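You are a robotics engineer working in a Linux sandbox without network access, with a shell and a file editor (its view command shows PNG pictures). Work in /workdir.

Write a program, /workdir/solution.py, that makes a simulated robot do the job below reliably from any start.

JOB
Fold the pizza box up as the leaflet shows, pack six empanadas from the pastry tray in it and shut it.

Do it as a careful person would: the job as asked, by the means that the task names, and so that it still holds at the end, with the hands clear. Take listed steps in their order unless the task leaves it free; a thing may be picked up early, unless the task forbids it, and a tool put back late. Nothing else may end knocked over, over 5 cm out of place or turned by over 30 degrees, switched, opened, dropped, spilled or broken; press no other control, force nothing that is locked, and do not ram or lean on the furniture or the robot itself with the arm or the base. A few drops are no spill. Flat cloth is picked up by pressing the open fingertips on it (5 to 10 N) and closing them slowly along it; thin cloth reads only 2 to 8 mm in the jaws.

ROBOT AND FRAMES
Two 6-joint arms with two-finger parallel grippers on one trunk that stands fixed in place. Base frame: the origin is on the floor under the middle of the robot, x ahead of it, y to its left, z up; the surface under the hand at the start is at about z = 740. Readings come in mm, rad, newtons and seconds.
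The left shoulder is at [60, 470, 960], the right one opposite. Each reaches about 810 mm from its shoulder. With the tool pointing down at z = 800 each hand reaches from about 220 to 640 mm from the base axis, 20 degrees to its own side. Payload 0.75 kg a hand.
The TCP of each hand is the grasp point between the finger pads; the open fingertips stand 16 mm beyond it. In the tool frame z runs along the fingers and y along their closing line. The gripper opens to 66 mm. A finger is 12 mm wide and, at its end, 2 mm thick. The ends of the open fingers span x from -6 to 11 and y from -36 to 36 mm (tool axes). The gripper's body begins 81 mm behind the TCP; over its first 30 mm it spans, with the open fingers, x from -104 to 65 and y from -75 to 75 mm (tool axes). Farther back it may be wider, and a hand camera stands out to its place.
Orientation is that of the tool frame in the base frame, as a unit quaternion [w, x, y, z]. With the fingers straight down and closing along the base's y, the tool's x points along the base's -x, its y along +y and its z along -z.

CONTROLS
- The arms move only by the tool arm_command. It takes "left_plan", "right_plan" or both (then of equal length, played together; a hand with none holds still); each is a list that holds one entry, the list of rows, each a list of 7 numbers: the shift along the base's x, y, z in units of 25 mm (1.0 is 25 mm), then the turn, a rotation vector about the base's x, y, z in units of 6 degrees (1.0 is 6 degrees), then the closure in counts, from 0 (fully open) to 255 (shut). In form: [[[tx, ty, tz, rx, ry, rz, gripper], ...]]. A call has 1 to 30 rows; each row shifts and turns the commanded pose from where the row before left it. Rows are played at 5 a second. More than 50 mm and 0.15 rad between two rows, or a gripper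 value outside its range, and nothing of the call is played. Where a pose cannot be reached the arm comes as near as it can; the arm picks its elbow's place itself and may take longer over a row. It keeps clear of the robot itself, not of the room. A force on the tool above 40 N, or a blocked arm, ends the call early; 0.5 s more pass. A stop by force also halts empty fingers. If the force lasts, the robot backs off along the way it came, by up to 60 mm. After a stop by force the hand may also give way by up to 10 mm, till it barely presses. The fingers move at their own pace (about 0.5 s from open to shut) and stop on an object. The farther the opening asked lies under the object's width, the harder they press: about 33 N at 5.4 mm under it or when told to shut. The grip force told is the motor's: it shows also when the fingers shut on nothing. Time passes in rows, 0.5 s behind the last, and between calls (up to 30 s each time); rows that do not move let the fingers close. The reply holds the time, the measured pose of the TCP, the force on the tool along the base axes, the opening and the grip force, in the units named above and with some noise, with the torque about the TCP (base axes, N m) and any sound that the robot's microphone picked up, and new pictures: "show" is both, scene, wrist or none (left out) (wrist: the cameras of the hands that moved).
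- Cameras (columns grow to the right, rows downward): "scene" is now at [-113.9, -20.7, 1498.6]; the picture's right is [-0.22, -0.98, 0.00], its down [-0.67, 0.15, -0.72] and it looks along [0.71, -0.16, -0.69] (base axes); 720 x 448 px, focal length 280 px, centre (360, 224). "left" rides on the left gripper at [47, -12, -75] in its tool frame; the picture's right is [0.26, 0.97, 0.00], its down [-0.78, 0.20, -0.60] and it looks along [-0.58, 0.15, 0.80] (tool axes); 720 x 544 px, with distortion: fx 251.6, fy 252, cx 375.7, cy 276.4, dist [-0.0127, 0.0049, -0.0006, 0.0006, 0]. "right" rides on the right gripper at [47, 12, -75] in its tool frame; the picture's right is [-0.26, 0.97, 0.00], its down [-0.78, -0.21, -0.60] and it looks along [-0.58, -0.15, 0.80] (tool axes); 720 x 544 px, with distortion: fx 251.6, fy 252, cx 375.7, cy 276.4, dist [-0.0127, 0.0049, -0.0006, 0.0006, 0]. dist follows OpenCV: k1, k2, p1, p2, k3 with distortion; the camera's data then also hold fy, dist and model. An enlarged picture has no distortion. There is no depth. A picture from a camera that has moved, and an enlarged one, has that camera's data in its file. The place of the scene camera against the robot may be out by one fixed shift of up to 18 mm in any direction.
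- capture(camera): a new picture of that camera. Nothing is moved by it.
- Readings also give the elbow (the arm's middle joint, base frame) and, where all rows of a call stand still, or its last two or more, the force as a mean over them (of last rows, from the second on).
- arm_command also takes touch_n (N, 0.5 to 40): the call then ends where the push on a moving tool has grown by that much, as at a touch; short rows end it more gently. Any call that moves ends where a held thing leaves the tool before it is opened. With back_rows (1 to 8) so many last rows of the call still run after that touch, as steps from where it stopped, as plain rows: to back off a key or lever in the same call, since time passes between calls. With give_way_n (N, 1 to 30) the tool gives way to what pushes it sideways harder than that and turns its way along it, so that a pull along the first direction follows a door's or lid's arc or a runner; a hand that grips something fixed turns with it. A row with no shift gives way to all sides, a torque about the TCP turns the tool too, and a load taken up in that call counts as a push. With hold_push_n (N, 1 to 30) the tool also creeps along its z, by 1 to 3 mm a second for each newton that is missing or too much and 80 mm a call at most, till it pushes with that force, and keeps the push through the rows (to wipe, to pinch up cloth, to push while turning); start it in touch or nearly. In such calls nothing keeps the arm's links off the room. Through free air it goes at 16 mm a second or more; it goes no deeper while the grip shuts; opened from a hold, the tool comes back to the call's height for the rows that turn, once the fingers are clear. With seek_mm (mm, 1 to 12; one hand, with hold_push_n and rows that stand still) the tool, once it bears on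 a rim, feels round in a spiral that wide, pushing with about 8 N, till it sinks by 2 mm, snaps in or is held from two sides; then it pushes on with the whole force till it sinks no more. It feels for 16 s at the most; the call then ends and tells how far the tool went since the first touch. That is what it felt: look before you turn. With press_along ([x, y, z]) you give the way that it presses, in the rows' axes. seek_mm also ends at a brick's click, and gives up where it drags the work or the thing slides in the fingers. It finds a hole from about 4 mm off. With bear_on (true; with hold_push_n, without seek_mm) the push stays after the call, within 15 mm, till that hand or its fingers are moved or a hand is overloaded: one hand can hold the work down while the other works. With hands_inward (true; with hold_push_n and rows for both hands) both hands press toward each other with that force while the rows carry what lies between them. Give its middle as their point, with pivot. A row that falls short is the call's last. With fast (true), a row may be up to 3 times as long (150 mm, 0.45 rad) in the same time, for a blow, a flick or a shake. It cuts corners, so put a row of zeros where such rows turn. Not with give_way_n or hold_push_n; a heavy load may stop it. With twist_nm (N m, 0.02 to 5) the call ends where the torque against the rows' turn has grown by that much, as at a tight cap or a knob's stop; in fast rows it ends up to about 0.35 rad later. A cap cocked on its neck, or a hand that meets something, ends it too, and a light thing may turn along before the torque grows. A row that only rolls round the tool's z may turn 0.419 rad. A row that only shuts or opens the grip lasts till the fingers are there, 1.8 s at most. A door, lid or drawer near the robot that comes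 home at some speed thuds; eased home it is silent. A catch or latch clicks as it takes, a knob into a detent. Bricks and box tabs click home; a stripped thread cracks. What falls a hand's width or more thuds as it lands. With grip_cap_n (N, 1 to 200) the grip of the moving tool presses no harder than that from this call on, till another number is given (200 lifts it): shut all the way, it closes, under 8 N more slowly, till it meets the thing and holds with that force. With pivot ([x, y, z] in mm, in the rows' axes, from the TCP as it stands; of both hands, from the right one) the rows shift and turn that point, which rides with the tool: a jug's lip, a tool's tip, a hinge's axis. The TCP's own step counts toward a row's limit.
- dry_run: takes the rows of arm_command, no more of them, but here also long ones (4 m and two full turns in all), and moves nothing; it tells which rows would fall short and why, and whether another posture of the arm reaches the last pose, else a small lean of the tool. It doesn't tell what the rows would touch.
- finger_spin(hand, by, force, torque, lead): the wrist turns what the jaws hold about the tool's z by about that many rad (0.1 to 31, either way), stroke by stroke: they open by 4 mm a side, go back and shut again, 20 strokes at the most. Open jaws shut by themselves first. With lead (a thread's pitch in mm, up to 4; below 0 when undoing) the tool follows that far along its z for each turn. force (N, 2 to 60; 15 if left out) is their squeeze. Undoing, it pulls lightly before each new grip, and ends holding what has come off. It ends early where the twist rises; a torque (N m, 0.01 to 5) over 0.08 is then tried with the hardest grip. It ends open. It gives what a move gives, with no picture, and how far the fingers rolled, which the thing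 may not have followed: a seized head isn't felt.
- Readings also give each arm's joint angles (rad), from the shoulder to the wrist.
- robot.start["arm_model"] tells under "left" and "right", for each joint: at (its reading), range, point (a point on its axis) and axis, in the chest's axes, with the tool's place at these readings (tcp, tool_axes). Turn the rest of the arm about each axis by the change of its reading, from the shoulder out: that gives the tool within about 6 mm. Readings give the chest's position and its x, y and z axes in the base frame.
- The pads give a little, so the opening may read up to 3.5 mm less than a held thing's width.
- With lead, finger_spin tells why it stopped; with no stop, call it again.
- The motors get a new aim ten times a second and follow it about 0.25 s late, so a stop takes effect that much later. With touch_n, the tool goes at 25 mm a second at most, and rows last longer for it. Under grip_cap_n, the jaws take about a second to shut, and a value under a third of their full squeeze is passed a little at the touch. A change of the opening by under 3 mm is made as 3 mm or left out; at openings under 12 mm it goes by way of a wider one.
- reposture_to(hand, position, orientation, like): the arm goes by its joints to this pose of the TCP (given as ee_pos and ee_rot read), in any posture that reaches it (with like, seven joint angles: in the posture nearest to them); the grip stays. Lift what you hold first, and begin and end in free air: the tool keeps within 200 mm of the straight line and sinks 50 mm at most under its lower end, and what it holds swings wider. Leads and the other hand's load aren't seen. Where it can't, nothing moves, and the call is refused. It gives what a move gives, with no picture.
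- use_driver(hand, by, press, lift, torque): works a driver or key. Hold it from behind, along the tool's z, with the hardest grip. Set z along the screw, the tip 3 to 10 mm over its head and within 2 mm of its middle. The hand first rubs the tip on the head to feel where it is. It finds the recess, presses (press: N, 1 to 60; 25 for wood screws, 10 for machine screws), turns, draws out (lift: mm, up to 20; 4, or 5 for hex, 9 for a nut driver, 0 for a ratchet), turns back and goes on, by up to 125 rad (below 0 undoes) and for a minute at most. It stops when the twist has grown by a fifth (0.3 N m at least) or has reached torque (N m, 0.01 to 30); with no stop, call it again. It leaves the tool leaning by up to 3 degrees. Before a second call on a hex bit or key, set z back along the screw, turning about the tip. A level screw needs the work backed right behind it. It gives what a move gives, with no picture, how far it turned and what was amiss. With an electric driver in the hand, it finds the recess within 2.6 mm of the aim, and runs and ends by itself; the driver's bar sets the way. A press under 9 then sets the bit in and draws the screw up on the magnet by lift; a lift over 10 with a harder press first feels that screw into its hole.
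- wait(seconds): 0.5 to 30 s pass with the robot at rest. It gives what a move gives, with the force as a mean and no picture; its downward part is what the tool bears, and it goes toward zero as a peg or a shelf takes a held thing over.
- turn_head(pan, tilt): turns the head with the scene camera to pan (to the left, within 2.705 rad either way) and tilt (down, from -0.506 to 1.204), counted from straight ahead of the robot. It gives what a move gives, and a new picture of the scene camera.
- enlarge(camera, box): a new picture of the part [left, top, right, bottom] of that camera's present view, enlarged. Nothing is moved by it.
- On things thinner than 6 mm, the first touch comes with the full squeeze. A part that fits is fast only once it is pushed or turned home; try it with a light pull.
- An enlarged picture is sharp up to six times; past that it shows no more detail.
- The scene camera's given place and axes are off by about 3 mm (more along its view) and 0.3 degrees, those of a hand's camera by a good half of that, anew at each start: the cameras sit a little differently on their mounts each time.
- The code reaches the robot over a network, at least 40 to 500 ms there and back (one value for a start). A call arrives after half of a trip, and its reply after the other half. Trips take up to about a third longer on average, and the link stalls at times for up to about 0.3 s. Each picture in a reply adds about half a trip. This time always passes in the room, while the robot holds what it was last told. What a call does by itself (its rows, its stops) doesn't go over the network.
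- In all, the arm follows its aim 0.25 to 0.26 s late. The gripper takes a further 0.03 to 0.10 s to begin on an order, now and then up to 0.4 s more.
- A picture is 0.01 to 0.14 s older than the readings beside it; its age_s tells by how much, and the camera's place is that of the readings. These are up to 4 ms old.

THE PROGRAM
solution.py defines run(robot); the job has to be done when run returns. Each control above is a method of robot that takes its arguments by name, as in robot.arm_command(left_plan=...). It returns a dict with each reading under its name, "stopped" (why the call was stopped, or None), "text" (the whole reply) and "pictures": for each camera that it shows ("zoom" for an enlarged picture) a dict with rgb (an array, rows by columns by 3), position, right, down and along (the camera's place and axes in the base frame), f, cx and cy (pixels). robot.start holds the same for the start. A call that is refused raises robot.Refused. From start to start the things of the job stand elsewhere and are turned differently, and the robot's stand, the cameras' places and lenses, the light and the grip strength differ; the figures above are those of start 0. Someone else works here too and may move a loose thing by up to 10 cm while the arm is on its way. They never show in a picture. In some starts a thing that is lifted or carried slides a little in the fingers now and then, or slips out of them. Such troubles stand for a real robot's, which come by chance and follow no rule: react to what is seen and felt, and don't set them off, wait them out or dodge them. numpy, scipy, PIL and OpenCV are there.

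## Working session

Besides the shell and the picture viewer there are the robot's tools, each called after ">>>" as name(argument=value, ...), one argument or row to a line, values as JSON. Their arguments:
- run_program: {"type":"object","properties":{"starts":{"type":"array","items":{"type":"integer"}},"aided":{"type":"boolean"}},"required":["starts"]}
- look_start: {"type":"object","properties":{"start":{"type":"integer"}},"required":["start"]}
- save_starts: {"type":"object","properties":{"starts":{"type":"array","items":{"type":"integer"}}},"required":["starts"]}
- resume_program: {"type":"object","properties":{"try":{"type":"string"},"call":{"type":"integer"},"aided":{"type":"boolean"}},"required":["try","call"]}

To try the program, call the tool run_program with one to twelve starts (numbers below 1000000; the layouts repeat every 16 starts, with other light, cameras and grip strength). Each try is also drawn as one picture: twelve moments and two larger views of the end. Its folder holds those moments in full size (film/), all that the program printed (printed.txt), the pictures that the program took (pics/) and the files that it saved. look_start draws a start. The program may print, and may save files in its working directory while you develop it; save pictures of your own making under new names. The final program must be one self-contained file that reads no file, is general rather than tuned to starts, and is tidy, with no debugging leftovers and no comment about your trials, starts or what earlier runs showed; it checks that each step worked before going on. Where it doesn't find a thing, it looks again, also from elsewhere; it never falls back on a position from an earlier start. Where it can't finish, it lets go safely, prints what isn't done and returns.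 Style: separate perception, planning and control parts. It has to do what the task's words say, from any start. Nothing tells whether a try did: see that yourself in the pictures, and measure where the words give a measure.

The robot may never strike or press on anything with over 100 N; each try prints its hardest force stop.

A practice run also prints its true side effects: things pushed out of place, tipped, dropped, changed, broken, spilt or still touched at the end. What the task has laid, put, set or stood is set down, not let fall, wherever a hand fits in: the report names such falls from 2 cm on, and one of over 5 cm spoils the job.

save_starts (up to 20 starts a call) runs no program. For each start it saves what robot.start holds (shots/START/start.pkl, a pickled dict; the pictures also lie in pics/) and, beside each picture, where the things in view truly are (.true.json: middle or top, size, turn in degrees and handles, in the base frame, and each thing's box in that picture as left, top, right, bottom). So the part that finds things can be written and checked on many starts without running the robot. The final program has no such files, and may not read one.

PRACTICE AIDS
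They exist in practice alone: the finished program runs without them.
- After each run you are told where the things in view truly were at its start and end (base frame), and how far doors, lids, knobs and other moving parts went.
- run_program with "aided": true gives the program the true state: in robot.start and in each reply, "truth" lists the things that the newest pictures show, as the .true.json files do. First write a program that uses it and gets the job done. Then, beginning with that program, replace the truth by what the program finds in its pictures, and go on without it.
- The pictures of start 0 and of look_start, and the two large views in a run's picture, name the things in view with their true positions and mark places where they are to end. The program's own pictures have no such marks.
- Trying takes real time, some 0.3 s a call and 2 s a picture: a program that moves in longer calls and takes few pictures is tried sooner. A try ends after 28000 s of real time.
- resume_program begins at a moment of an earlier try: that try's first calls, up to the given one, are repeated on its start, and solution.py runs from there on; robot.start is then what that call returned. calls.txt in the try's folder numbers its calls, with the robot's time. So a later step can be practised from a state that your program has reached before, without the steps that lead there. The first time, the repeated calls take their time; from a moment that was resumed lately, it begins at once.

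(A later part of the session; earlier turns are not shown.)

```bash
cd /workdir; cat src/70_job.py
```

```text
# =============================================================================
# Job
# =============================================================================

EARS = ("near front ear", "near back ear", "far back ear", "far front ear")
LOCKED = dict.fromkeys(("far side", "near side", "far front ear", "near front ear",
                        "front wall", "wall top", "inner wall"), 90.0)
RAISED = 13.0       # the least angle of the open lid at which a finger gets under it


def about(angle, reach, step=3.0):
    return angle + np.arange(-reach, reach + 0.1, step)


class Job:
    """The steps of the work. Each looks, acts, and looks again to see whether it is done."""

    def __init__(self, robot):
        self.link = Link(robot)
        self.left, self.right = Arm(self.link, "left"), Arm(self.link, "right")
        self.camera = SceneCamera(self.link)
        self.box = self.tray = self.room = None

    def steps(self):
        return [("finding the box, the tray and the leaflet", self.survey),
                ("folding the side walls up", self.fold_sides),
                ("turning the ears in", self.fold_ears),
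                ("creasing the front wall's top", self.crease_top),
                ("folding the front wall up and over", self.fold_front),
                ("locking the tabs", self.lock_tabs),
                ("folding the flap and raising the back wall", self.fold_lid),
                ("folding the wings in", self.fold_wings),
                ("packing six empanadas", self.pack),
                ("shutting the lid", self.shut)]

    # ---- looking ------------------------------------------------------------

    def look(self, arm=None, *folds):
        """Brings the box model up to date; the hand's camera, if used, also corrects its arm."""
        if 2 < lid_slope(self.box) < 45 and not any("lid" in angles for angles in folds):
            folds = ({"back wall": about(self.box["back wall"], 3),
                      "lid": about(self.box["lid"], 9, 1.5)}, *folds)
        for attempt in range(3):
            if attempt:
                self.park()
                arm = None
            scene = self.camera.enlarge(np.vstack(self.box.outlines()), 45 + 60 * attempt)
            shot = arm and arm.shoot()
            wrist = arm and arm.model.camera(shot)
            box, seen = track(self.box, scene, wrist, folds)
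            if agreement(box, scene) > 0.45:
                if arm and agreement(box, seen) > 0.5 and norm(seen.position - wrist.position) < 8:
                    arm.learn([(shot, seen)])
                moved, self.box = drift(self.box, box), box
                return moved
        raise Failure("the box cannot be made out")

    def calibrate(self, arm):
        """Learns what an arm's readings are out by from its camera's views of the box."""
        shots = []
        for _ in range(2):
            for pose in viewpoints(arm.hand, self.box):
                if arm.model.solve(pose) is not None:
                    arm.travel(pose, hold=2)
                    shot = arm.shoot()
                    self.look()
                    shots.append((shot, self.box))
            for doubt in (6, 3, 1.5):
                views = [(shot, box, align(box, arm.model.camera(shot), doubt)) for shot, box in shots]
                arm.model.samples = []
                arm.learn([(shot, seen) for shot, box, seen in views if agreement(box, seen) > 0.6])
            if len(arm.model.samples) >= 5:
                return
        raise Failure(f"the {arm.hand} hand's camera does not make out the box")

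    def look_at_tray(self):
        for attempt in range(3):
            if attempt:
                self.park()
            tray = find_tray(self.camera.enlarge(TRAY_SIDE, 100 * attempt))
            if tray is not None:
                self.tray = tray
                return
        raise Failure("the tray with the empanadas cannot be made out")

    def survey(self):
        self.park()
        for pan, tilt in ((-0.2, 0.85), (-0.45, 0.95), (0.05, 0.75)):
            view = self.camera.turn(pan, tilt)
            self.box = self.camera.calibrate(slide(Box(420.0, -300.0, 0.0), view, 300, 180)[0])
            if agreement(self.box, self.camera.show(self.box)) > 0.6:
                break
            self.camera.error[:] = 0
        else:
            raise Failure("the flat box cannot be made out")
        self.calibrate(self.right)
        shift = np.r_[-self.right.model.base[:2], 0]
        self.right.model.shift(shift)
        self.camera.error[:3] += shift
        self.park()
        self.look()
        self.room = find_room(self.camera.enlarge(FAR_SIDE_OF_TABLE, 0), self.box)
        self.look_at_tray()

    # ---- moving about -------------------------------------------------------

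    def park(self, *arms):
        for arm in arms or (self.left, self.right):
            if norm(arm.goal.point - PARKED[arm.hand].point) > 40:
                arm.rise(130)
                arm.travel(PARKED[arm.hand])

    def let_go(self):
        for arm in (self.right, self.left):
            with suppress(Failure, self.link.robot.Refused):
                if arm.goal.point[2] < TABLE + 130:
                    arm.attempt(shifted(arm.goal, 3 * UP, min(OPEN, arm.gap + 14)), hold=3)
                    arm.rise(130)

    def insist(self, attempt, tries, trouble):
        """Repeats an attempt till it tells that its aim is reached; backs off where it is blocked."""
        for count in range(tries):
            try:
                if attempt(count):
                    return
            except Blocked:
                self.let_go()
                self.look()
        raise Failure(trouble)

    def misplaced(self, stand, reach, turn):
        return plan_drag(self.box, stands(self.room, self.tray)[stand], reach, turn)

    def place(self, stand, reach=9, turn=3.0):
        """Drags the box with a fingertip till it stands square at its place for some work."""
        arm = self.right

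        def drag(count):
            ease = 1 + max(0, count - 3) / 5
            way = self.misplaced(stand, reach * ease, turn * ease)
            if way is None:
                return True
            box, (spot, goal) = self.box, way
            arm.travel(drag_pose(box, spot, 70 + 4 * lid_slope(box)))
            if self.look() < 10:
                arm.move(drag_pose(box, spot, 12))
                arm.push(drag_pose(box, spot, 1), drag_pose(box, spot, 0, 7), step=5, hold=0)
                level = arm.fingertip()[2] - TABLE - CARD
                arm.push(drag_pose(box, spot, level, 10), drag_pose(goal, spot, level, 10),
                         drag_pose(goal, spot, level), drag_pose(goal, spot, 70), step=10)
                self.box = box.changed({name: (box[name] + goal[name]) / 2 for name in PLACE})
                self.look()
            return False

        self.insist(drag, 14, "the box cannot be dragged into place")

    # ---- folding ------------------------------------------------------------

    def stroke(self, crease, aim, squeeze, lean):
        """Sets the inner fingertip on the card, feeling for its level, and makes one stroke.
        Tells whether that was meant to fold the panel all the way to aim."""
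        arm, stroke = self.right, Stroke(self.box, crease, aim, lean)
        arm.travel(stroke.above(stroke.height))
        arm.move(stroke.above(14))
        arm.push(stroke.above(3), stroke.above(-0.5), stroke.above(-0.5, push=9), step=4)
        x, stroke.level = stroke.hinge.local(arm.fingertip(crease.finger))
        stroke.inset = min(stroke.inset + 1, x)
        going = arm.attempt(*stroke.grip(), hold=3, grip_cap_n=squeeze if stroke.angle < 30 else 12)
        x, _ = stroke.hinge.local(arm.fingertip(crease.finger))
        stroke.inset = min(stroke.inset, x + 1)
        poses, end, roll = stroke.fold()
        if going and arm.attempt(*poses):
            self.link.wait(crease.hold if end >= aim - 1 else 1.5)
            with suppress(Blocked):
                arm.push(*stroke.release(end, roll), hold=0)
        arm.move(stroke.hover(), hold=2, grip_cap_n=200)
        return end >= aim - 1

    def fold(self, crease, stand):
        """Strokes a panel up till it rests at its goal."""
        aim, complete = crease.aim, False
        grips = itertools.cycle(((10, 6), (11, 6), (10, 7), (12, 7), (9, 6)))

        def attempt(_):
            nonlocal aim, complete
            self.right.travel(Stroke(self.box, crease, aim).hover(), hold=2)
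            self.look(self.right, {crease.panel: np.arange(-3, 126, 3.0)})
            angle = self.box[crease.panel]
            if angle >= crease.goal:
                return True
            if self.misplaced(stand, 26, 7):
                self.place(stand)
                return False
            if complete and angle > crease.goal - 10:
                aim = min(aim + 6, 168)
            complete = self.stroke(crease, aim, *next(grips))
            return False

        self.place(stand)
        self.insist(attempt, 30, f"the {crease.panel} does not stay folded")

    def fold_sides(self):
        self.fold(FAR_SIDE, "far side")
        self.fold(NEAR_SIDE, "near side")

    def turn_ear(self, ear, count):
        arm, side = self.right, PANELS[ear].parent
        if self.misplaced(stand := "far ears" if "far" in ear else "near side", 24, 13):
            self.place(stand)
        arm.travel(ear_pose(self.box, ear, self.box[ear], HOVER, 26), hold=2)
        self.look(arm, {side: about(self.box[side], 12)}, {ear: about(self.box[ear], 24)})
        box, angle, aim = self.box, self.box[ear], min(152 + 4 * count, 164)
        if angle >= 72:
            return True
        arm.move(ear_pose(box, ear, angle, 60, 26))
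        arm.move(ear_pose(box, ear, angle, 22, 26))
        arm.push(ear_pose(box, ear, angle, 22, 0), hold=3, grip_cap_n=15)
        arm.push(*(ear_pose(box, ear, a, 22, 0, 4) for a in np.linspace(angle, aim, 16)), turn=8)
        self.link.wait(5)
        arm.push(*(ear_pose(box, ear, a, 22, 0) for a in np.linspace(aim, 0.6 * aim, 6)),
                 ear_pose(box, ear, 0.6 * aim, 22, 22), turn=8, grip_cap_n=200)
        arm.move(ear_pose(box, ear, 0.6 * aim, HOVER, 22), hold=2)
        self.look(arm, {ear: np.arange(-30, 121, 3.0)}, {side: about(box[side], 12)})
        return self.box[ear] >= 72

    def fold_ears(self):
        for ear in EARS:
            self.insist(partial(self.turn_ear, ear), 4, f"the {ear} does not stay in")

    def raise_front(self):
        """The right hand holds the base down while the left rolls the front wall up and over."""
        left, right = self.left, self.right
        right.travel(right_hinge(self.box).pose(150, 80, 10, 0))
        wall, top = self.box["front wall"], self.box["wall top"]
        left.travel(left_hinge(self.box).pose(-110, 130, -25, OPEN, outer=True))
        left.move(strip_pose(self.box, wall, top, 0, reach=80, clear=8), hold=2)
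        if self.look(left) > 12:
            raise Blocked("the box has moved")
        box = self.box
        holder = right_hinge(box)
        right.move(holder.pose(150, 16, 10, 0))
        right.push(holder.pose(150, 3, 10, 0), holder.pose(150, 3, 10, 0, (0, -16)), step=5)
        for reach, clear in ((80, 8), (50, 5), (31, 4)):
            left.move(strip_pose(box, wall, top, 0, reach=reach, clear=clear))
        left.push(*(strip_pose(box, max(wall, angle), fold, 0, push, reach)
                    for angle, fold, push, reach in ((0, 58, 3, 18), (7, 68, 7, 15), (18, 72, 9, 15),
                                                     (35, 72, 9, 15), (55, 72, 9, 16),
                                                     (75, 72, 9, 19), (91, 72, 8, 24))), step=5)
        for way in ((92, 78, 0, 7, 33), (91, 90, 0, 8, 37), (91, 92, 15, 13, 37)):
            left.push(strip_pose(box, *way), step=8, hold=2)
        right.push(holder.pose(150, 3, 10, 0), holder.pose(150, 90, 10, 0), hold=0)

    def push_inner_wall(self):
        """The right hand takes over from the left, and squeezes the inner wall to the front wall."""
        left, right = self.left, self.right
        hinge = right_hinge(self.box)
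        right.move(hinge.pose(41, 85, 0, 56))
        right.move(hinge.pose(41, 56, 0, 56))
        right.push(*(hinge.pose(x, z, 0, gap, (0, -push)) for x, z, gap, push in (
            (41, 42, 56, 4), (40, 36, 54, 10), (38, 30, 50, 12), (35, 24, 45, 10), (33, 22, 36, 7))),
            step=6)
        left.move(shifted(left.goal, [0, 0, 60]), shifted(left.goal, [0, 120, 110]))
        for x, z, gap, push in ((30, 15, 32, 9), (26, 11, 28, 11), (23, 9, 25, 11)):
            right.push(hinge.pose(x, z, 0, gap, (0, -push), gap - 3), step=6, hold=2)
        right.push(hinge.pose(22, 9, 0, 23, (0, -10), 0), hold=4)
        for roll in (-8, -16, -8, 0) * 3:
            gap = right.gap
            right.push(hinge.pose(gap * cos(roll) - 1.5, 8 - gap * sin(roll), roll, gap, (0, -6), 0),
                       hold=4)
            if roll == 0 and right.gap < 16:
                break
        right.push(shifted(right.goal, 0, 30), hold=2)
        right.rise(95)

    def crease_top(self):
        self.look_at_tray()
        self.fold(WALL_TOP, "wall top")
        self.place("front wall")
        self.park(self.right)
        self.calibrate(self.left)

    def front_is_up(self):
        self.look(None, {"front wall": np.arange(0, 91, 6.0), "wall top": (48, 62, 76, 90),
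                         "inner wall": (0, 20, 50, 85)})
        return self.box["front wall"] > 78

    def fold_front(self):
        def attempt(count):
            if count:
                self.park()
                self.front_is_up()
                self.place("front wall")
            self.raise_front()
            if self.front_is_up():
                self.push_inner_wall()
                return self.front_is_up()
            return False

        self.link.clicks = 0
        self.insist(attempt, 4, "the front wall does not stay up")
        self.box = self.box.changed(LOCKED)
        self.park(self.left)

    def lock_tabs(self):
        """Pinches the inner wall upright over its slots and presses it down till both tabs click."""
        arm = self.right

        def attempt(count):
            along = (0, 60, -60)[count % 3]
            arm.travel(front_hinge(self.box, along).pose(20, HOVER, 0, 30), hold=2)
            self.look(arm)
            hinge = front_hinge(self.box, along)
            for height in (HOVER, 18, 6):
                arm.move(hinge.pose(20, height, 0, 30))
            arm.push(hinge.pose(11, 6, 0, 12, (0, -2), 0), hold=6)
            arm.push(shifted(arm.goal, 0, 30), hold=2)
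            arm.rise(HOVER + TIP)
            self.look(arm)
            hinge = front_hinge(self.box, along)
            arm.move(hinge.pose(4, 70, 0, 0), hold=2)
            arm.move(hinge.pose(4, 60, 0, 0))
            for push in (8, 16, 23, 30):
                if self.link.clicks < 2:
                    arm.push(hinge.pose(4, 53, 0, 0, (0, -push)), hold=4)
            arm.push(hinge.pose(4, 53, 0, 0), hinge.pose(4, 90, 0, 0))
            return self.link.clicks >= 2

        self.insist(attempt, 5, "the tabs do not click home")
        self.look()

    def hold_box(self):
        """The left hand presses the box down where it is to be packed, unless it does already."""
        left = self.left
        if left.goal.wrench.any():
            return
        self.place("packing")
        self.right.travel(flap_pose(self.box, 26, 90))
        left.travel(holding_pose(self.box, 70), hold=2)
        if self.look(left) > 12:
            raise Blocked("the box has moved")
        left.move(holding_pose(self.box, 12))
        left.push(holding_pose(self.box, 0), holding_pose(self.box, 0, 16), step=4)

    def lift_lid(self, top):
        """Takes the lid by its flap and lifts it so far that the back wall's crease takes a set."""
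        arm = self.right
        arm.travel(flap_pose(self.box, 26, 90), hold=2)
        self.look(arm, {"flap": about(self.box["flap"], 12)})
        box, slope = self.box, lid_slope(self.box)
        arm.move(flap_pose(box, 26, 32))
        arm.move(flap_pose(box, 26))
        arm.push(flap_pose(box, 0), hold=5, grip_cap_n=10)
        if arm.gap < 1:
            raise Blocked("the flap is not in the grip")
        arm.push(*(flap_pose(box, 0, 0, a - slope) for a in np.linspace(slope, top, 14)), step=12)
        self.link.wait(8)
        arm.push(*(flap_pose(box, 0, 0, a - slope) for a in np.linspace(top, 20, 8)))
        arm.push(flap_pose(box, 26, 0, 19 - slope), hold=2, grip_cap_n=200)
        arm.move(flap_pose(box, 26, 70, 19 - slope))
        self.box = box.changed({"back wall": 10.0, "lid": 10.0})
        self.look(None, {"back wall": np.arange(0, 25, 4.0), "lid": np.arange(-3, 28, 1.5)})

    def fork_wing(self, wing):
        """Gets a finger under a wing of the raised lid and gives the wing its first bend."""
        arm = self.right
        arm.travel(fork_pose(self.box, wing, -25, 125))
        arm.move(fork_pose(self.box, wing, -25, 70), hold=2)
        self.look(arm)
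        box = self.box
        for back in (36, 0):
            arm.move(fork_pose(box, wing, -25, back))
        arm.push(*(fork_pose(box, wing, angle) for angle in range(-15, 56, 5)), grip_cap_n=20)
        self.link.wait(8)
        arm.push(*(fork_pose(box, wing, angle) for angle in range(45, -16, -10)), grip_cap_n=200)
        arm.move(fork_pose(box, wing, -15, 125), hold=2)
        self.look(arm, {wing: np.arange(-6, 60, 3.0)})

    def raise_back(self):
        """Raises back wall and lid till they stand clear of the table, with the wings started."""
        def attempt(count):
            flat = [wing for wing in ("far wing", "near wing") if self.box[wing] < 11]
            if lid_slope(self.box) >= RAISED and not flat:
                return True
            self.hold_box()
            if lid_slope(self.box) < RAISED:
                self.lift_lid(min(62 + 5 * count, 85))
            else:
                self.fork_wing(flat[0])
            return False

        self.insist(attempt, 12, "back wall and wings do not stay raised")
        self.park(self.left)

    def fold_lid(self):
        self.look_at_tray()
        self.fold(LID_FLAP, "packing")
        self.raise_back()

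    def fold_wings(self):
        self.fold(FAR_WING, "lid")
        self.fold(NEAR_WING, "lid")
        self.look_at_tray()
        self.place("packing")
        self.raise_back()

    # ---- packing ------------------------------------------------------------

    def carry(self, arm, empanada, target, height):
        """Takes an empanada to a place, after a closer look at it. Tells whether it got there."""
        _, pick, place = plan_carry(arm, empanada, target, height, self.room)
        arm.travel(shifted(pick, 70 * UP), hold=2)
        found = [e for e in find_empanadas(arm.view(), empanada.centre, 120)
                 if norm(e.centre - empanada.centre) < 35]
        plan = found and plan_carry(arm, found[0]._replace(floor=empanada.floor), target, height,
                                    self.room)
        if not plan:
            return False
        _, pick, place = plan
        arm.travel(shifted(pick, 70 * UP))
        for lift in (38, 8, 0):
            arm.move(shifted(pick, lift * UP))
        if not self.grip(arm, pick) or not arm.attempt(*carry_path(self.box, pick, place)):
            arm.push(shifted(arm.goal, 0, 56), hold=2, grip_cap_n=200)
            arm.rise(95)
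            return False
        arm.note_bias()
        for lift in (25, 8):
            arm.move(shifted(place, lift * UP, 0))
        arm.push(shifted(place, 0.5 * UP, 0))
        arm.push(shifted(place, 0.5 * UP, 56), hold=2, grip_cap_n=200)
        arm.move(shifted(place, 85 * UP, 56))
        return True

    def grip(self, arm, pick):
        """Shuts the fingers too gently to dent pastry. Tells whether they hold an empanada."""
        arm.push(shifted(pick, 0, 0), hold=8, grip_cap_n=4)
        lift = 0
        for _ in range(6):
            gap = arm.gap
            arm.push(shifted(pick, lift * UP, 0))
            if abs(arm.gap - gap) < 0.5:
                if arm.gap < 51 or lift > 3:
                    break
                lift += 2
        return 25 < arm.gap < 54

    def pack_one(self, _):
        left, right = self.left, self.right
        self.park(left)
        right.travel(WAITING)
        self.look()
        box, view = self.box, self.camera.enlarge(np.vstack([TRAY_SIDE, self.box.outlines()[0]]), 0)
        free = [slot for slot in SLOTS
                if warm_share(view, box.at(*slot, 22), box.axes, (25, 10)) < 0.4]
        if not free:
            return True
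        tray = find_tray(view)
        self.tray = self.tray if tray is None else tray
        loose = self.find_loose(view)
        target = Empanada(box.at(*free[0], 0)[:2], box["yaw"], TABLE + CARD)
        for empanada in loose:
            if plan_carry(right, empanada, target, 60, self.room):
                self.carry(right, empanada, target, 60)
                return False
        for empanada, spot in itertools.product(loose, free_spots(self.tray, loose)[::3]):
            if plan_carry(left, empanada, spot, 42, self.room) and \
                    plan_carry(right, spot, target, 60, self.room):
                self.carry(left, empanada, spot, 42)
                return False
        raise Failure("no empanada is in reach")

    def find_loose(self, view):
        """The empanadas outside the box, nearest the right arm first."""
        middle = self.tray.mean(axis=0)
        for attempt in range(2):
            if attempt:
                self.left.travel(Pose(np.r_[np.maximum(middle, [300, 0]), TABLE + 190],
                                      rz(-90) @ DOWN, OPEN), hold=2)
                view = self.left.view()
                self.park(self.left)
            found = [e for e in find_empanadas(view, middle, 350)
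                     if (abs(self.box.local(np.r_[e.centre, TABLE])[:2]) > [SIDE_X, WALL_Y]).any()]
            on_tray = [e for e in found if cv2.pointPolygonTest(self.tray, tuple(e.centre), True) > -25]
            beside = [e._replace(floor=TABLE) for e in found if e.centre[1] < self.tray[:, 1].max()]
            if on_tray or beside:
                return sorted(on_tray or beside, key=lambda e: norm(e.centre - shoulder("right")[:2]))
        raise Failure("no more empanadas can be found")

    def pack(self):
        self.insist(self.pack_one, 26, "not all six empanadas are in the box")

    # ---- shutting -----------------------------------------------------------

    def bring_lid_over(self):
        """The right hand's tip gets behind the lid and swings it over till it is ajar."""
        arm, box = self.right, self.box
        wall, lid = box["back wall"], box["lid"]
        if wall + lid < 45:
            end = on_lid(wall, lid, LID)
            arm.travel(behind_pose(box, end + [-60, 108]))
            arm.move(behind_pose(box, end + [-42, 8]))
            arm.move(behind_pose(box, [end[0] + 15, max(end[1] - 47, 12)]))
            corners = [(wall - 10, lid), (30, 8), (60, 12), (90, 12), (90, 40), (90, AJAR)]
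        else:
            arm.travel(shifted(lid_pose(box, wall, lid, 188, clear=40), 50 * UP))
            arm.move(lid_pose(box, wall, lid, 188, clear=40), lid_pose(box, wall, lid, 188, clear=8))
            corners = [(wall, lid), (90, min(lid, AJAR)), (90, AJAR)]
        angles = np.vstack([np.linspace(a, b, 5)[1:] for a, b in zip(corners, corners[1:])])
        arm.push(*(lid_pose(box, *pair, 188) for pair in angles), step=15)
        arm.move(*(lid_pose(box, 90, AJAR, reach) for reach in (160, 130, 110)), step=10)
        self.box = box.changed({"back wall": 90.0, "lid": float(AJAR)})

    def tuck_and_press(self):
        """The left hand guides the flap inside the front wall while the right presses the lid home."""
        left, right = self.left, self.right
        left.travel(tuck_pose(self.box, self.box["flap"], -20, 45), hold=2)
        self.look(left, {"lid": about(AJAR, 8, 1)}, {"flap": about(self.box["flap"], 21)})
        box, flap = self.box, self.box["flap"]
        for clear in (25, 8, 2):
            left.move(tuck_pose(box, flap, clear=clear))
        for angle in (70, 80, 90, 100, 106):
            if angle > flap:
                left.push(tuck_pose(box, angle, push=min(5, (angle - 50) / 6)), step=4)
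        for lid, push in ((72, 3), (76, 5), (80, 6), (83, 6)):
            right.push(lid_pose(box, 90, lid, 110, push), step=4)
        left.move(shifted(left.goal, box.axes @ [0, 12, 4]), shifted(left.goal, box.axes @ [0, 70, 70]))
        right.push(lid_pose(box, 90, 90, 110, 5), lid_pose(box, 90, 90, 110, 9), step=5, hold=3)
        right.push(lid_pose(box, 90, 90, 110), lid_pose(box, 90, 80, 110), lid_pose(box, 90, 40, 110))

    def look_at_lid(self):
        self.park()
        self.link.wait(5)
        self.box = self.box.changed({"back wall": 90.0, "lid": 90.0})
        self.look(None, {"back wall": np.arange(14, 95, 4.0), "lid": np.arange(-4, 97, 2.0)})
        return self.box["back wall"] > 83 and self.box["back wall"] + self.box["lid"] > 175

    def shut(self):
        def attempt(_):
            with suppress(Blocked):
                self.bring_lid_over()
                self.tuck_and_press()
            self.let_go()
            return self.look_at_lid()

        self.insist(attempt, 4, "the lid does not stay shut")


def run(robot):
    job = Job(robot)
    steps = job.steps()
    for index, (_, step) in enumerate(steps):
        try:
            step()
        except (Failure, robot.Refused) as trouble:
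            job.let_go()
            print(f"Stopped, as {trouble}. Not done:", "; ".join(name for name, _ in steps[index:]))
            return
    print("The box is folded, holds six empanadas and is shut.")
```

```bash
cd /workdir; cat src/60_plan.py
```

```text
# =============================================================================
# Planning
# =============================================================================

HOVER = 75.0
PARKED = {"left": Pose(np.array([270.0, 560, 990]), rz(-90) @ DOWN, OPEN),
          "right": Pose(np.array([280.0, -720, 1000]), DOWN, OPEN)}
WAITING = Pose(np.array([360.0, -330, 1010]), DOWN, OPEN)

# Hand poses for learning what an arm's readings are out by: place in the box frame, and turns.
VIEWPOINTS = {
    "right": [((-60, -120, 240), 5, 5, 0), ((-30, -100, 115), 10, -10, 100),
              ((-80, -120, 110), 30, 20, 35), ((-30, 95, 120), 0, 30, 10),
              ((40, 60, 120), -30, -20, -35), ((20, -20, 130), 25, -20, -80),
              ((60, -190, 125), 15, 0, -85)],
    "left": [((-40, 250, 145), -20, 10, -40), ((-80, 170, 125), -25, 0, -50),
             ((-5, 295, 235), -55, -15, -100), ((10, 155, 140), -40, -15, -120),
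             ((0, 230, 150), -50, 20, -125), ((-10, 225, 220), -15, -25, -200),
             ((-30, 265, 130), -15, -20, -180)]}


def viewpoints(hand, box):
    origin = np.array([np.clip(box["x"], 370, 440), box["y"], TABLE])
    return [Pose(origin + place, rx(a) @ ry(b) @ rz(c) @ DOWN, OPEN)
            for place, a, b, c in VIEWPOINTS[hand]]


def stands(room, tray):
    """Where the box should stand for each part of the work: in reach, clear of leaflet and tray."""
    edge = float(tray[:, 1].min())
    return {"far side": (min(420, room - 202), min(-340, edge - 245)),
            "near side": (min(445, room - 134), min(-340, edge - 245)),
            "far ears": (min(410, room - 235), min(-370, edge - 245)),
            "wall top": (392, min(-305, edge - 245)),
            "front wall": (403, min(-262, edge - 188)),
            "lid": (min(425, room - 138), -335),
            "packing": (405, min(-215, edge - 138))}


def drift(before, after):
    """How far the front or the lid of the box lies from where it lay."""
    return max(norm(after.at(0, y, 0) - before.at(0, y, 0)) for y in (110, -290))


def plan_drag(box, stand, reach, turn):
    """The spot of the card for a fingertip to drag next, and the box as it should then stand;
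    None if it stands within reach of its place and is turned by less than turn."""
    away = norm(box.origin[:2] - stand)
    if abs(box["yaw"]) > turn and away < 60 + 10 * abs(box["yaw"]) and lid_slope(box) < 4:
        side = -1 if box.at(-98, -345, 0)[0] > 315 else 1
        turned = box.changed({"yaw": box["yaw"] - np.clip(1.6 * box["yaw"], -16, 16)})
        x, y, _ = turned.origin + box.at(0, 60, 0) - turned.at(0, 60, 0)
        return (98 * side, -345), turned.changed({"x": x, "y": y})
    if away > reach:
        x, y = box.origin[:2] + (stand - box.origin[:2]) * (1.05 + 3 / away)
        return (0, -75), box.changed({"x": x, "y": y})
    return None


def drag_pose(box, spot, height, push=0):
    return tip_pose(box.at(*spot, CARD + height), ry(6) @ rz(90) @ DOWN, 0, -push * UP)


class Hinge:
    """Hand poses in the upright plane across a crease: x runs inward from it, and z up."""

    def __init__(self, box, x, y, heading, finger, tilt=0):
        self.origin, self.axes = box.at(x, y, 0), box.axes @ rz(heading)
        self.tilted, self.finger = box.axes @ ry(tilt) @ rz(heading), finger

    def pose(self, x, z, roll, gap, force=(0, 0), asked=None, outer=False):
        """Has the inner (or outer) fingertip at x, z, with the hand leaning inward by roll."""
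        axes = self.tilted @ ry(roll) @ rz(-90 * self.finger) @ DOWN
        return tip_pose(self.origin + self.axes @ [x, 0, z], axes, gap,
                        self.axes @ [force[0], 0, force[1]],
                        -self.finger if outer else self.finger, asked)

    def local(self, point):
        return ((point - self.origin) @ self.axes)[[0, 2]]


# A crease that is folded by strokes: where the hand works on it, the panel's length, which finger
# is the inner one, the angle to rest at, the angle to fold to, and for how long it is held there.
Crease = namedtuple("Crease", "panel x y heading length finger goal aim hold inset")
FAR_SIDE = Crease("far side", SIDE_X, 60, 180, SIDE, 1, 82, 145, 15, 42)
NEAR_SIDE = Crease("near side", -SIDE_X, 45, 0, SIDE, -1, 82, 145, 15, 42)
WALL_TOP = Crease("wall top", 0, TOP_Y, -90, TOP + INNER, -1, 43, 90, 4, 42)
FAR_WING = Crease("far wing", WING_X, -330, 180, WING, -1, 90, 158, 12, 46)
NEAR_WING = Crease("near wing", -WING_X, -330, 0, WING, 1, 90, 158, 12, 46)
LID_FLAP = Crease("flap", 0, FLAP_Y, 90, FLAP, 1, 52, 104, 8, 46)


class Stroke:
    """One finger holds the card down inside a crease and the other bears on the panel's edge;
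    the hand then rolls about the first fingertip, which lifts the edge, and the jaws fold it over.
    """

    PUSH, ROLL = 21.0, 45

    def __init__(self, box, crease, aim, lean=0):
        """lean is the force with which the hand also pushes a low panel's edge inward."""
        self.hinge = Hinge(box, crease.x, crease.y, crease.heading, crease.finger)
        self.length, self.aim, self.level = crease.length, aim, CARD + 1.5
        self.angle = float(np.clip(box[crease.panel], 0, 88))
        self.roll, self.lean = -2.8 if self.angle < 20 else -1.0, lean if self.angle < 30 else 0
        self.inset = min(crease.inset, 62 - self.span(0, self.angle, self.roll))
        slack = 4 if self.angle < 30 else 6
        self.gap = min(OPEN, self.span(self.inset, self.angle, self.roll) + slack)
        turn, shift = box.frame(PANELS[crease.panel].parent)
        self.height = HOVER + (turn @ [crease.x, crease.y, 0] + shift)[2] - TABLE

    def span(self, inset, angle, roll):
        """The opening at which the outer finger meets the panel's edge."""
        return (inset * cos(roll) + self.length * cos(angle - roll)
                + CARD / 2 * (sin(angle - roll) - sin(roll)))

    def lifted(self, roll):
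        """The panel's angle after the hand has rolled this far with the edge stuck to the pad."""
        rise = self.length * sin(self.angle - self.roll) + self.inset * (sin(roll) - sin(self.roll))
        return roll + np.degrees(np.arcsin(min(rise / self.length, 0.985)))

    def above(self, height, roll=None, gap=None, push=0):
        return self.hinge.pose(self.inset, self.level + height, self.roll if roll is None else roll,
                               self.gap if gap is None else gap, (0, -push))

    def hover(self):
        return self.above(self.height, 0, OPEN)

    def folding(self, angle, roll, squeeze):
        """Holds the panel at an angle, asking for an opening that is too small by squeeze."""
        if angle - roll <= 90:
            gap = self.span(self.inset, angle, roll)
            force = np.interp(roll, [28, 40], [self.lean, 0]), -self.PUSH
            return self.hinge.pose(self.inset, self.level, roll, gap, force, max(0, gap - squeeze))
        lever = self.inset * sin(roll) / sin(angle - roll)
        gap = self.inset * cos(roll) + lever * cos(angle - roll) + 0.5
        push = self.PUSH * np.interp(angle, [135, 160], [1, 0.6])
        inner = self.hinge.pose(self.inset, self.level, roll, gap, (0, -push), max(0, gap - squeeze))
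        outer = self.hinge.pose(0, 0, roll, gap, (0, 250 / lever * cos(angle)), outer=True)
        return inner._replace(wrench=inner.wrench + outer.wrench)

    def grip(self):
        """The poses that press the card down, bring the outer pad to the edge and lean on it."""
        pressed = self.above(0, push=self.PUSH)
        gripped = self.folding(self.angle, self.roll, 9 if self.angle < 50 else 2)
        return pressed, gripped._replace(wrench=pressed.wrench), gripped

    def fold(self):
        """The poses of the fold, and the angle and roll at its end."""
        last = self.ROLL
        while last > 20 and self.lifted(last) > self.aim:
            last -= 1
        count = 24 if self.angle < 30 else 12
        rolls = np.linspace(self.roll, last, count + 1)[1:]
        angles = np.array([self.lifted(roll) for roll in rolls])
        if angles[-1] - last > 52:
            angles += (min(self.aim, last + 90) - angles[-1]) * np.linspace(0, 1, count) ** 3
        reserve = (3 + min(self.inset, 20) * cos(rolls)) * np.interp(angles - rolls, [40, 65], [1, 0])
        poses = [self.folding(*values) for values in zip(angles, rolls, 3 + reserve)]
        end = angles[-1]
        if last + 89 <= end < self.aim and self.inset > 28:
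            poses += [self.folding(angle, last, 3) for angle in np.linspace(end, self.aim, 4)[1:]]
            end = self.aim
        return poses, end, last

    def release(self, end, last):
        roll = last - (20 if end < 100 else 35)
        angle = max(end - 25, 0) if end < 50 else 0.55 * end
        gap = min(OPEN, self.span(self.inset, angle, roll) + 10)
        self.lean = 0
        unfolding = [self.folding(last + 90, last, 2)] if end > last + 93 else []
        return [*unfolding, self.folding(angle, roll, 0),
                self.above(0, roll, gap, 0.6 * self.PUSH), self.above(0, roll, gap),
                self.above(8, roll, gap), self.above(8, min(roll, 10), min(OPEN, gap + 8))]


def ear_pose(box, ear, angle, height, gap, push=0):
    """The fingers astride an ear that is turned in by this angle."""
    side, end = 1 if "far" in ear else -1, 1 if "front" in ear else -1
    axes = box.axes @ ry(side * (90 - box[PANELS[ear].parent])) @ rz(side * end * angle)
    tip = box.at(side * SIDE_X, end * EAR_Y, CARD / 2) + axes @ [0, 34 * end, height]
    return tip_pose(tip, axes @ rz(-90 * side * end) @ DOWN, gap, -push * UP)


def front_hinge(box, along, finger=-1, tilt=0):
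    return Hinge(box, along, WALL_Y, -90, finger, tilt)


def left_hinge(box):
    return front_hinge(box, -68, 1, -14)


def right_hinge(box):
    return front_hinge(box, 80, -1, 12)


def strip_pose(box, wall, top, inner, push=0, reach=31, clear=0):
    """The left hand's outer finger against the outside of wall top and inner wall."""
    total = wall + top + inner
    root = np.array([0, CARD / 2]) + WALL * swing(wall) + TOP * swing(wall + top)
    if total > 54:
        spot = root + (reach - TOP) * swing(total) + (CARD / 2 + clear) * swing(total - 90)
    else:
        edge = root + INNER * swing(total) + CARD / 2 * swing(total - 90)
        spot = edge - (TOP + INNER - reach) * swing(54) + clear * swing(-36)
    return left_hinge(box).pose(
        *spot, np.interp(total, [60, 140, 180], [-36, -40, -45]),
        np.interp(total, [160, 180], [OPEN, 8]), push * swing(total + 70), outer=True)


def holding_pose(box, height, push=0):
    """The shut left hand on top of the front wall, to hold the box down."""
    return tip_pose(box.at(-30, WALL_Y - 7.5, WALL + 6 + height),
                    box.axes @ rx(-33) @ rz(-90) @ DOWN, 0, -push * UP)


def lid_slope(box):
    return box["back wall"] + box["lid"]


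def flap_pose(box, gap, back=0, rise=0):
    """The right hand astride the flap, with lid and back wall raised further by the angle rise."""
    turn, shift = box.changed({"back wall": box["back wall"] + rise}).frame("flap")
    return tip_pose(turn @ [0, FLAP_Y - 17 - back, CARD / 2] + shift, turn @ rx(90) @ DOWN, gap)


def fork_pose(box, wing, angle, back=0):
    """The right hand as a fork on the raised lid: one fingertip on the lid beside a wing's crease,
    and the other finger under the wing's end, which it holds at this angle."""
    side, slope, lever, depth = np.sign(PANELS[wing].hinge[0]), 38, 25, 19
    across = 3 + lever * cos(angle)
    below = 6 + (depth * sin(slope) + CARD + 4 - lever * sin(angle)) / cos(slope)
    y = -358.5 + (below - 6) * sin(slope) + depth * cos(slope)
    turn, shift = box.frame("lid")
    twist = np.degrees(np.arctan2(below, across))
    axes = turn @ rx(90 - slope) @ rz(-90 - side * twist) @ DOWN
    return tip_pose(turn @ [side * (WING_X - 3), y, CARD + 4] + shift - back * axes[:, 2], axes,
                    np.hypot(across, below), finger=-side)


def on_lid(wall, lid, reach):
    """The point (Y, z) of the lid that lies this far from its crease."""
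    return np.array([-WALL_Y, CARD / 2]) + WALL * swing(wall) + reach * swing(wall + lid)


def behind_pose(box, spot, lean=45, push=0):
    """The shut right hand, coming from behind the box, with its tip at a point (Y, z)."""
    return tip_pose(box.at(0, *spot), box.axes @ rx(lean) @ rz(90) @ DOWN, 0, -push * UP)


def lid_pose(box, wall, lid, reach, push=0, clear=0):
    """The right hand's tip on the outside of the lid."""
    spot = on_lid(wall, lid, reach) + (2 + clear) * swing(wall + lid - 90)
    return behind_pose(box, spot, np.interp(wall + lid, [60, 150], [45, 30]), push)


AJAR = 68


def tuck_pose(box, flap, depth=28, clear=0, push=0):
    """The shut left hand's slanted side against the flap's edge, with the lid ajar."""
    y, z = on_lid(90, AJAR, LID) + FLAP * swing(90 + AJAR + flap)
    tip = box.at(-40, y + 3.5 + clear - depth * np.tan(np.radians(10)), z - depth)
    return tip_pose(tip, box.axes @ rx(-30) @ DOWN, 0, box.axes @ [0, -push, 0])


SLOTS = [(x, y) for y in (-60, -2, 56) for x in (52, -52)]
BODY = np.array(list(itertools.product((-104, 65), (-75, 75), (-81, -111))), float)
TIPS = np.array(list(itertools.product((-6, 11), (-31, 31), (TIP,))), float)
CARRY, OVER_WALL = 44.0, 62.0


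def grip_pose(empanada, spin, lean, tilt):
    """The fingers astride an empanada, their tips just clear of what it lies on."""
    axes = rz(empanada.yaw + spin) @ ry(lean) @ rx(tilt) @ DOWN
    height = empanada.floor + 3.5 - 0.06 * abs(tilt) - (TIPS @ axes[2]).min()
    point = np.array([*empanada.centre, height])
    return Pose(point - np.array([*axes[:2, 2], 0]) * (height - empanada.floor - 12) / -axes[2, 2],
                axes, OPEN - abs(tilt) / 2)


def allowed(arm, pose, height, room):
    """The joints for a pose if the arm has it to spare and the hand's body is clear, else None."""
    body = pose.point + BODY @ pose.axes.T
    if body[:, 2].min() < TABLE + height or (body[:, 0] > room + 0.45 * (body[:, 2] - TABLE)).any():
        return None
    joints = arm.model.solve(pose)
    if joints is None or joints[2] < 0.68 or joints[4] < 0.2 or abs(joints[[3, 5]]).max() > 2.8:
        return None
    point, axes, _, _ = forward(arm.hand, joints)
    away, aside = np.degrees(np.arcsin([-axes[0, 2], abs(axes[1, 2])]))
    plate = np.interp(away, [-30, 0, 8, 24], [300, 255, 231, 215]) + aside * (0.4 if away > 0 else 0)
    return joints if point[0] + 8 * axes[0, 2] > plate else None


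def plan_carry(arm, source, target, height, room):
    """The easiest pair of grip poses, with its cost, for taking an empanada to a place; or None."""
    best = None
    for lean, tilt in itertools.product(range(-36, 37, 4), range(-18, 19, 6)):
        effort = abs(lean) + 3.5 * abs(tilt)
        if best and effort > best[0]:
            continue
        ends = [[(pose, joints) for pose in (grip_pose(thing, spin, lean, tilt) for spin in (0, 180))
                 if (joints := allowed(arm, pose, floor, room)) is not None]
                for thing, floor in ((source, 42), (target, height))]
        for (pick, a), (place, b) in itertools.product(*ends):
            cost = effort + 5 * abs(a - b).sum() + 3 * (abs(a[5]) + abs(b[5]))
            if np.degrees(norm(rotvec(pick.axes @ place.axes.T))) < 150 > np.degrees(abs(a[5] - b[5])):
                best = min(best or (np.inf,), (cost, pick, place), key=lambda plan: plan[0])
    return best


def carry_path(box, pick, place):
    """From pick to over place, low down except where the way crosses one of the box's walls."""
    spin, way = rotvec(place.axes @ pick.axes.T), place.point - pick.point
    poses = [shifted(pick, CARRY * UP, 0)]
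    for t in np.linspace(0, 1, int(norm(way) / 25) + 2)[1:]:
        x, y, _ = box.local(pick.point + t * way)
        outside = max(abs(x) - SIDE_X, abs(y) - WALL_Y)
        lift = np.interp(abs(outside), [65, 90], [OVER_WALL, CARRY])
        poses.append(Pose(pick.point + t * way + lift * UP, rotation(t * spin) @ pick.axes, 0))
    return poses


def free_spots(tray, others):
    """Places on the tray with room for an empanada and the fingers, nearest the right arm first."""
    spots = []
    for side in (tray[1] - tray[0], tray[2] - tray[1]):
        yaw = float(np.degrees(np.arctan2(side[1], side[0])))
        axes = rz(yaw)[:2, :2]
        low, high = (tray @ axes).min(axis=0) + [60, 48], (tray @ axes).max(axis=0) - [60, 48]
        for spot in itertools.product(*np.linspace(low, high, 9).T):
            centre = axes @ spot
            if not any(cv2.rotatedRectangleIntersection((tuple(centre), (108, 88), yaw),
                                                        (tuple(e.centre), (95, 47), e.yaw))[0]
                       for e in others):
                spots.append(Empanada(centre, yaw))
    return sorted(spots, key=lambda spot: norm(spot.centre - shoulder("right")[:2]))
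```

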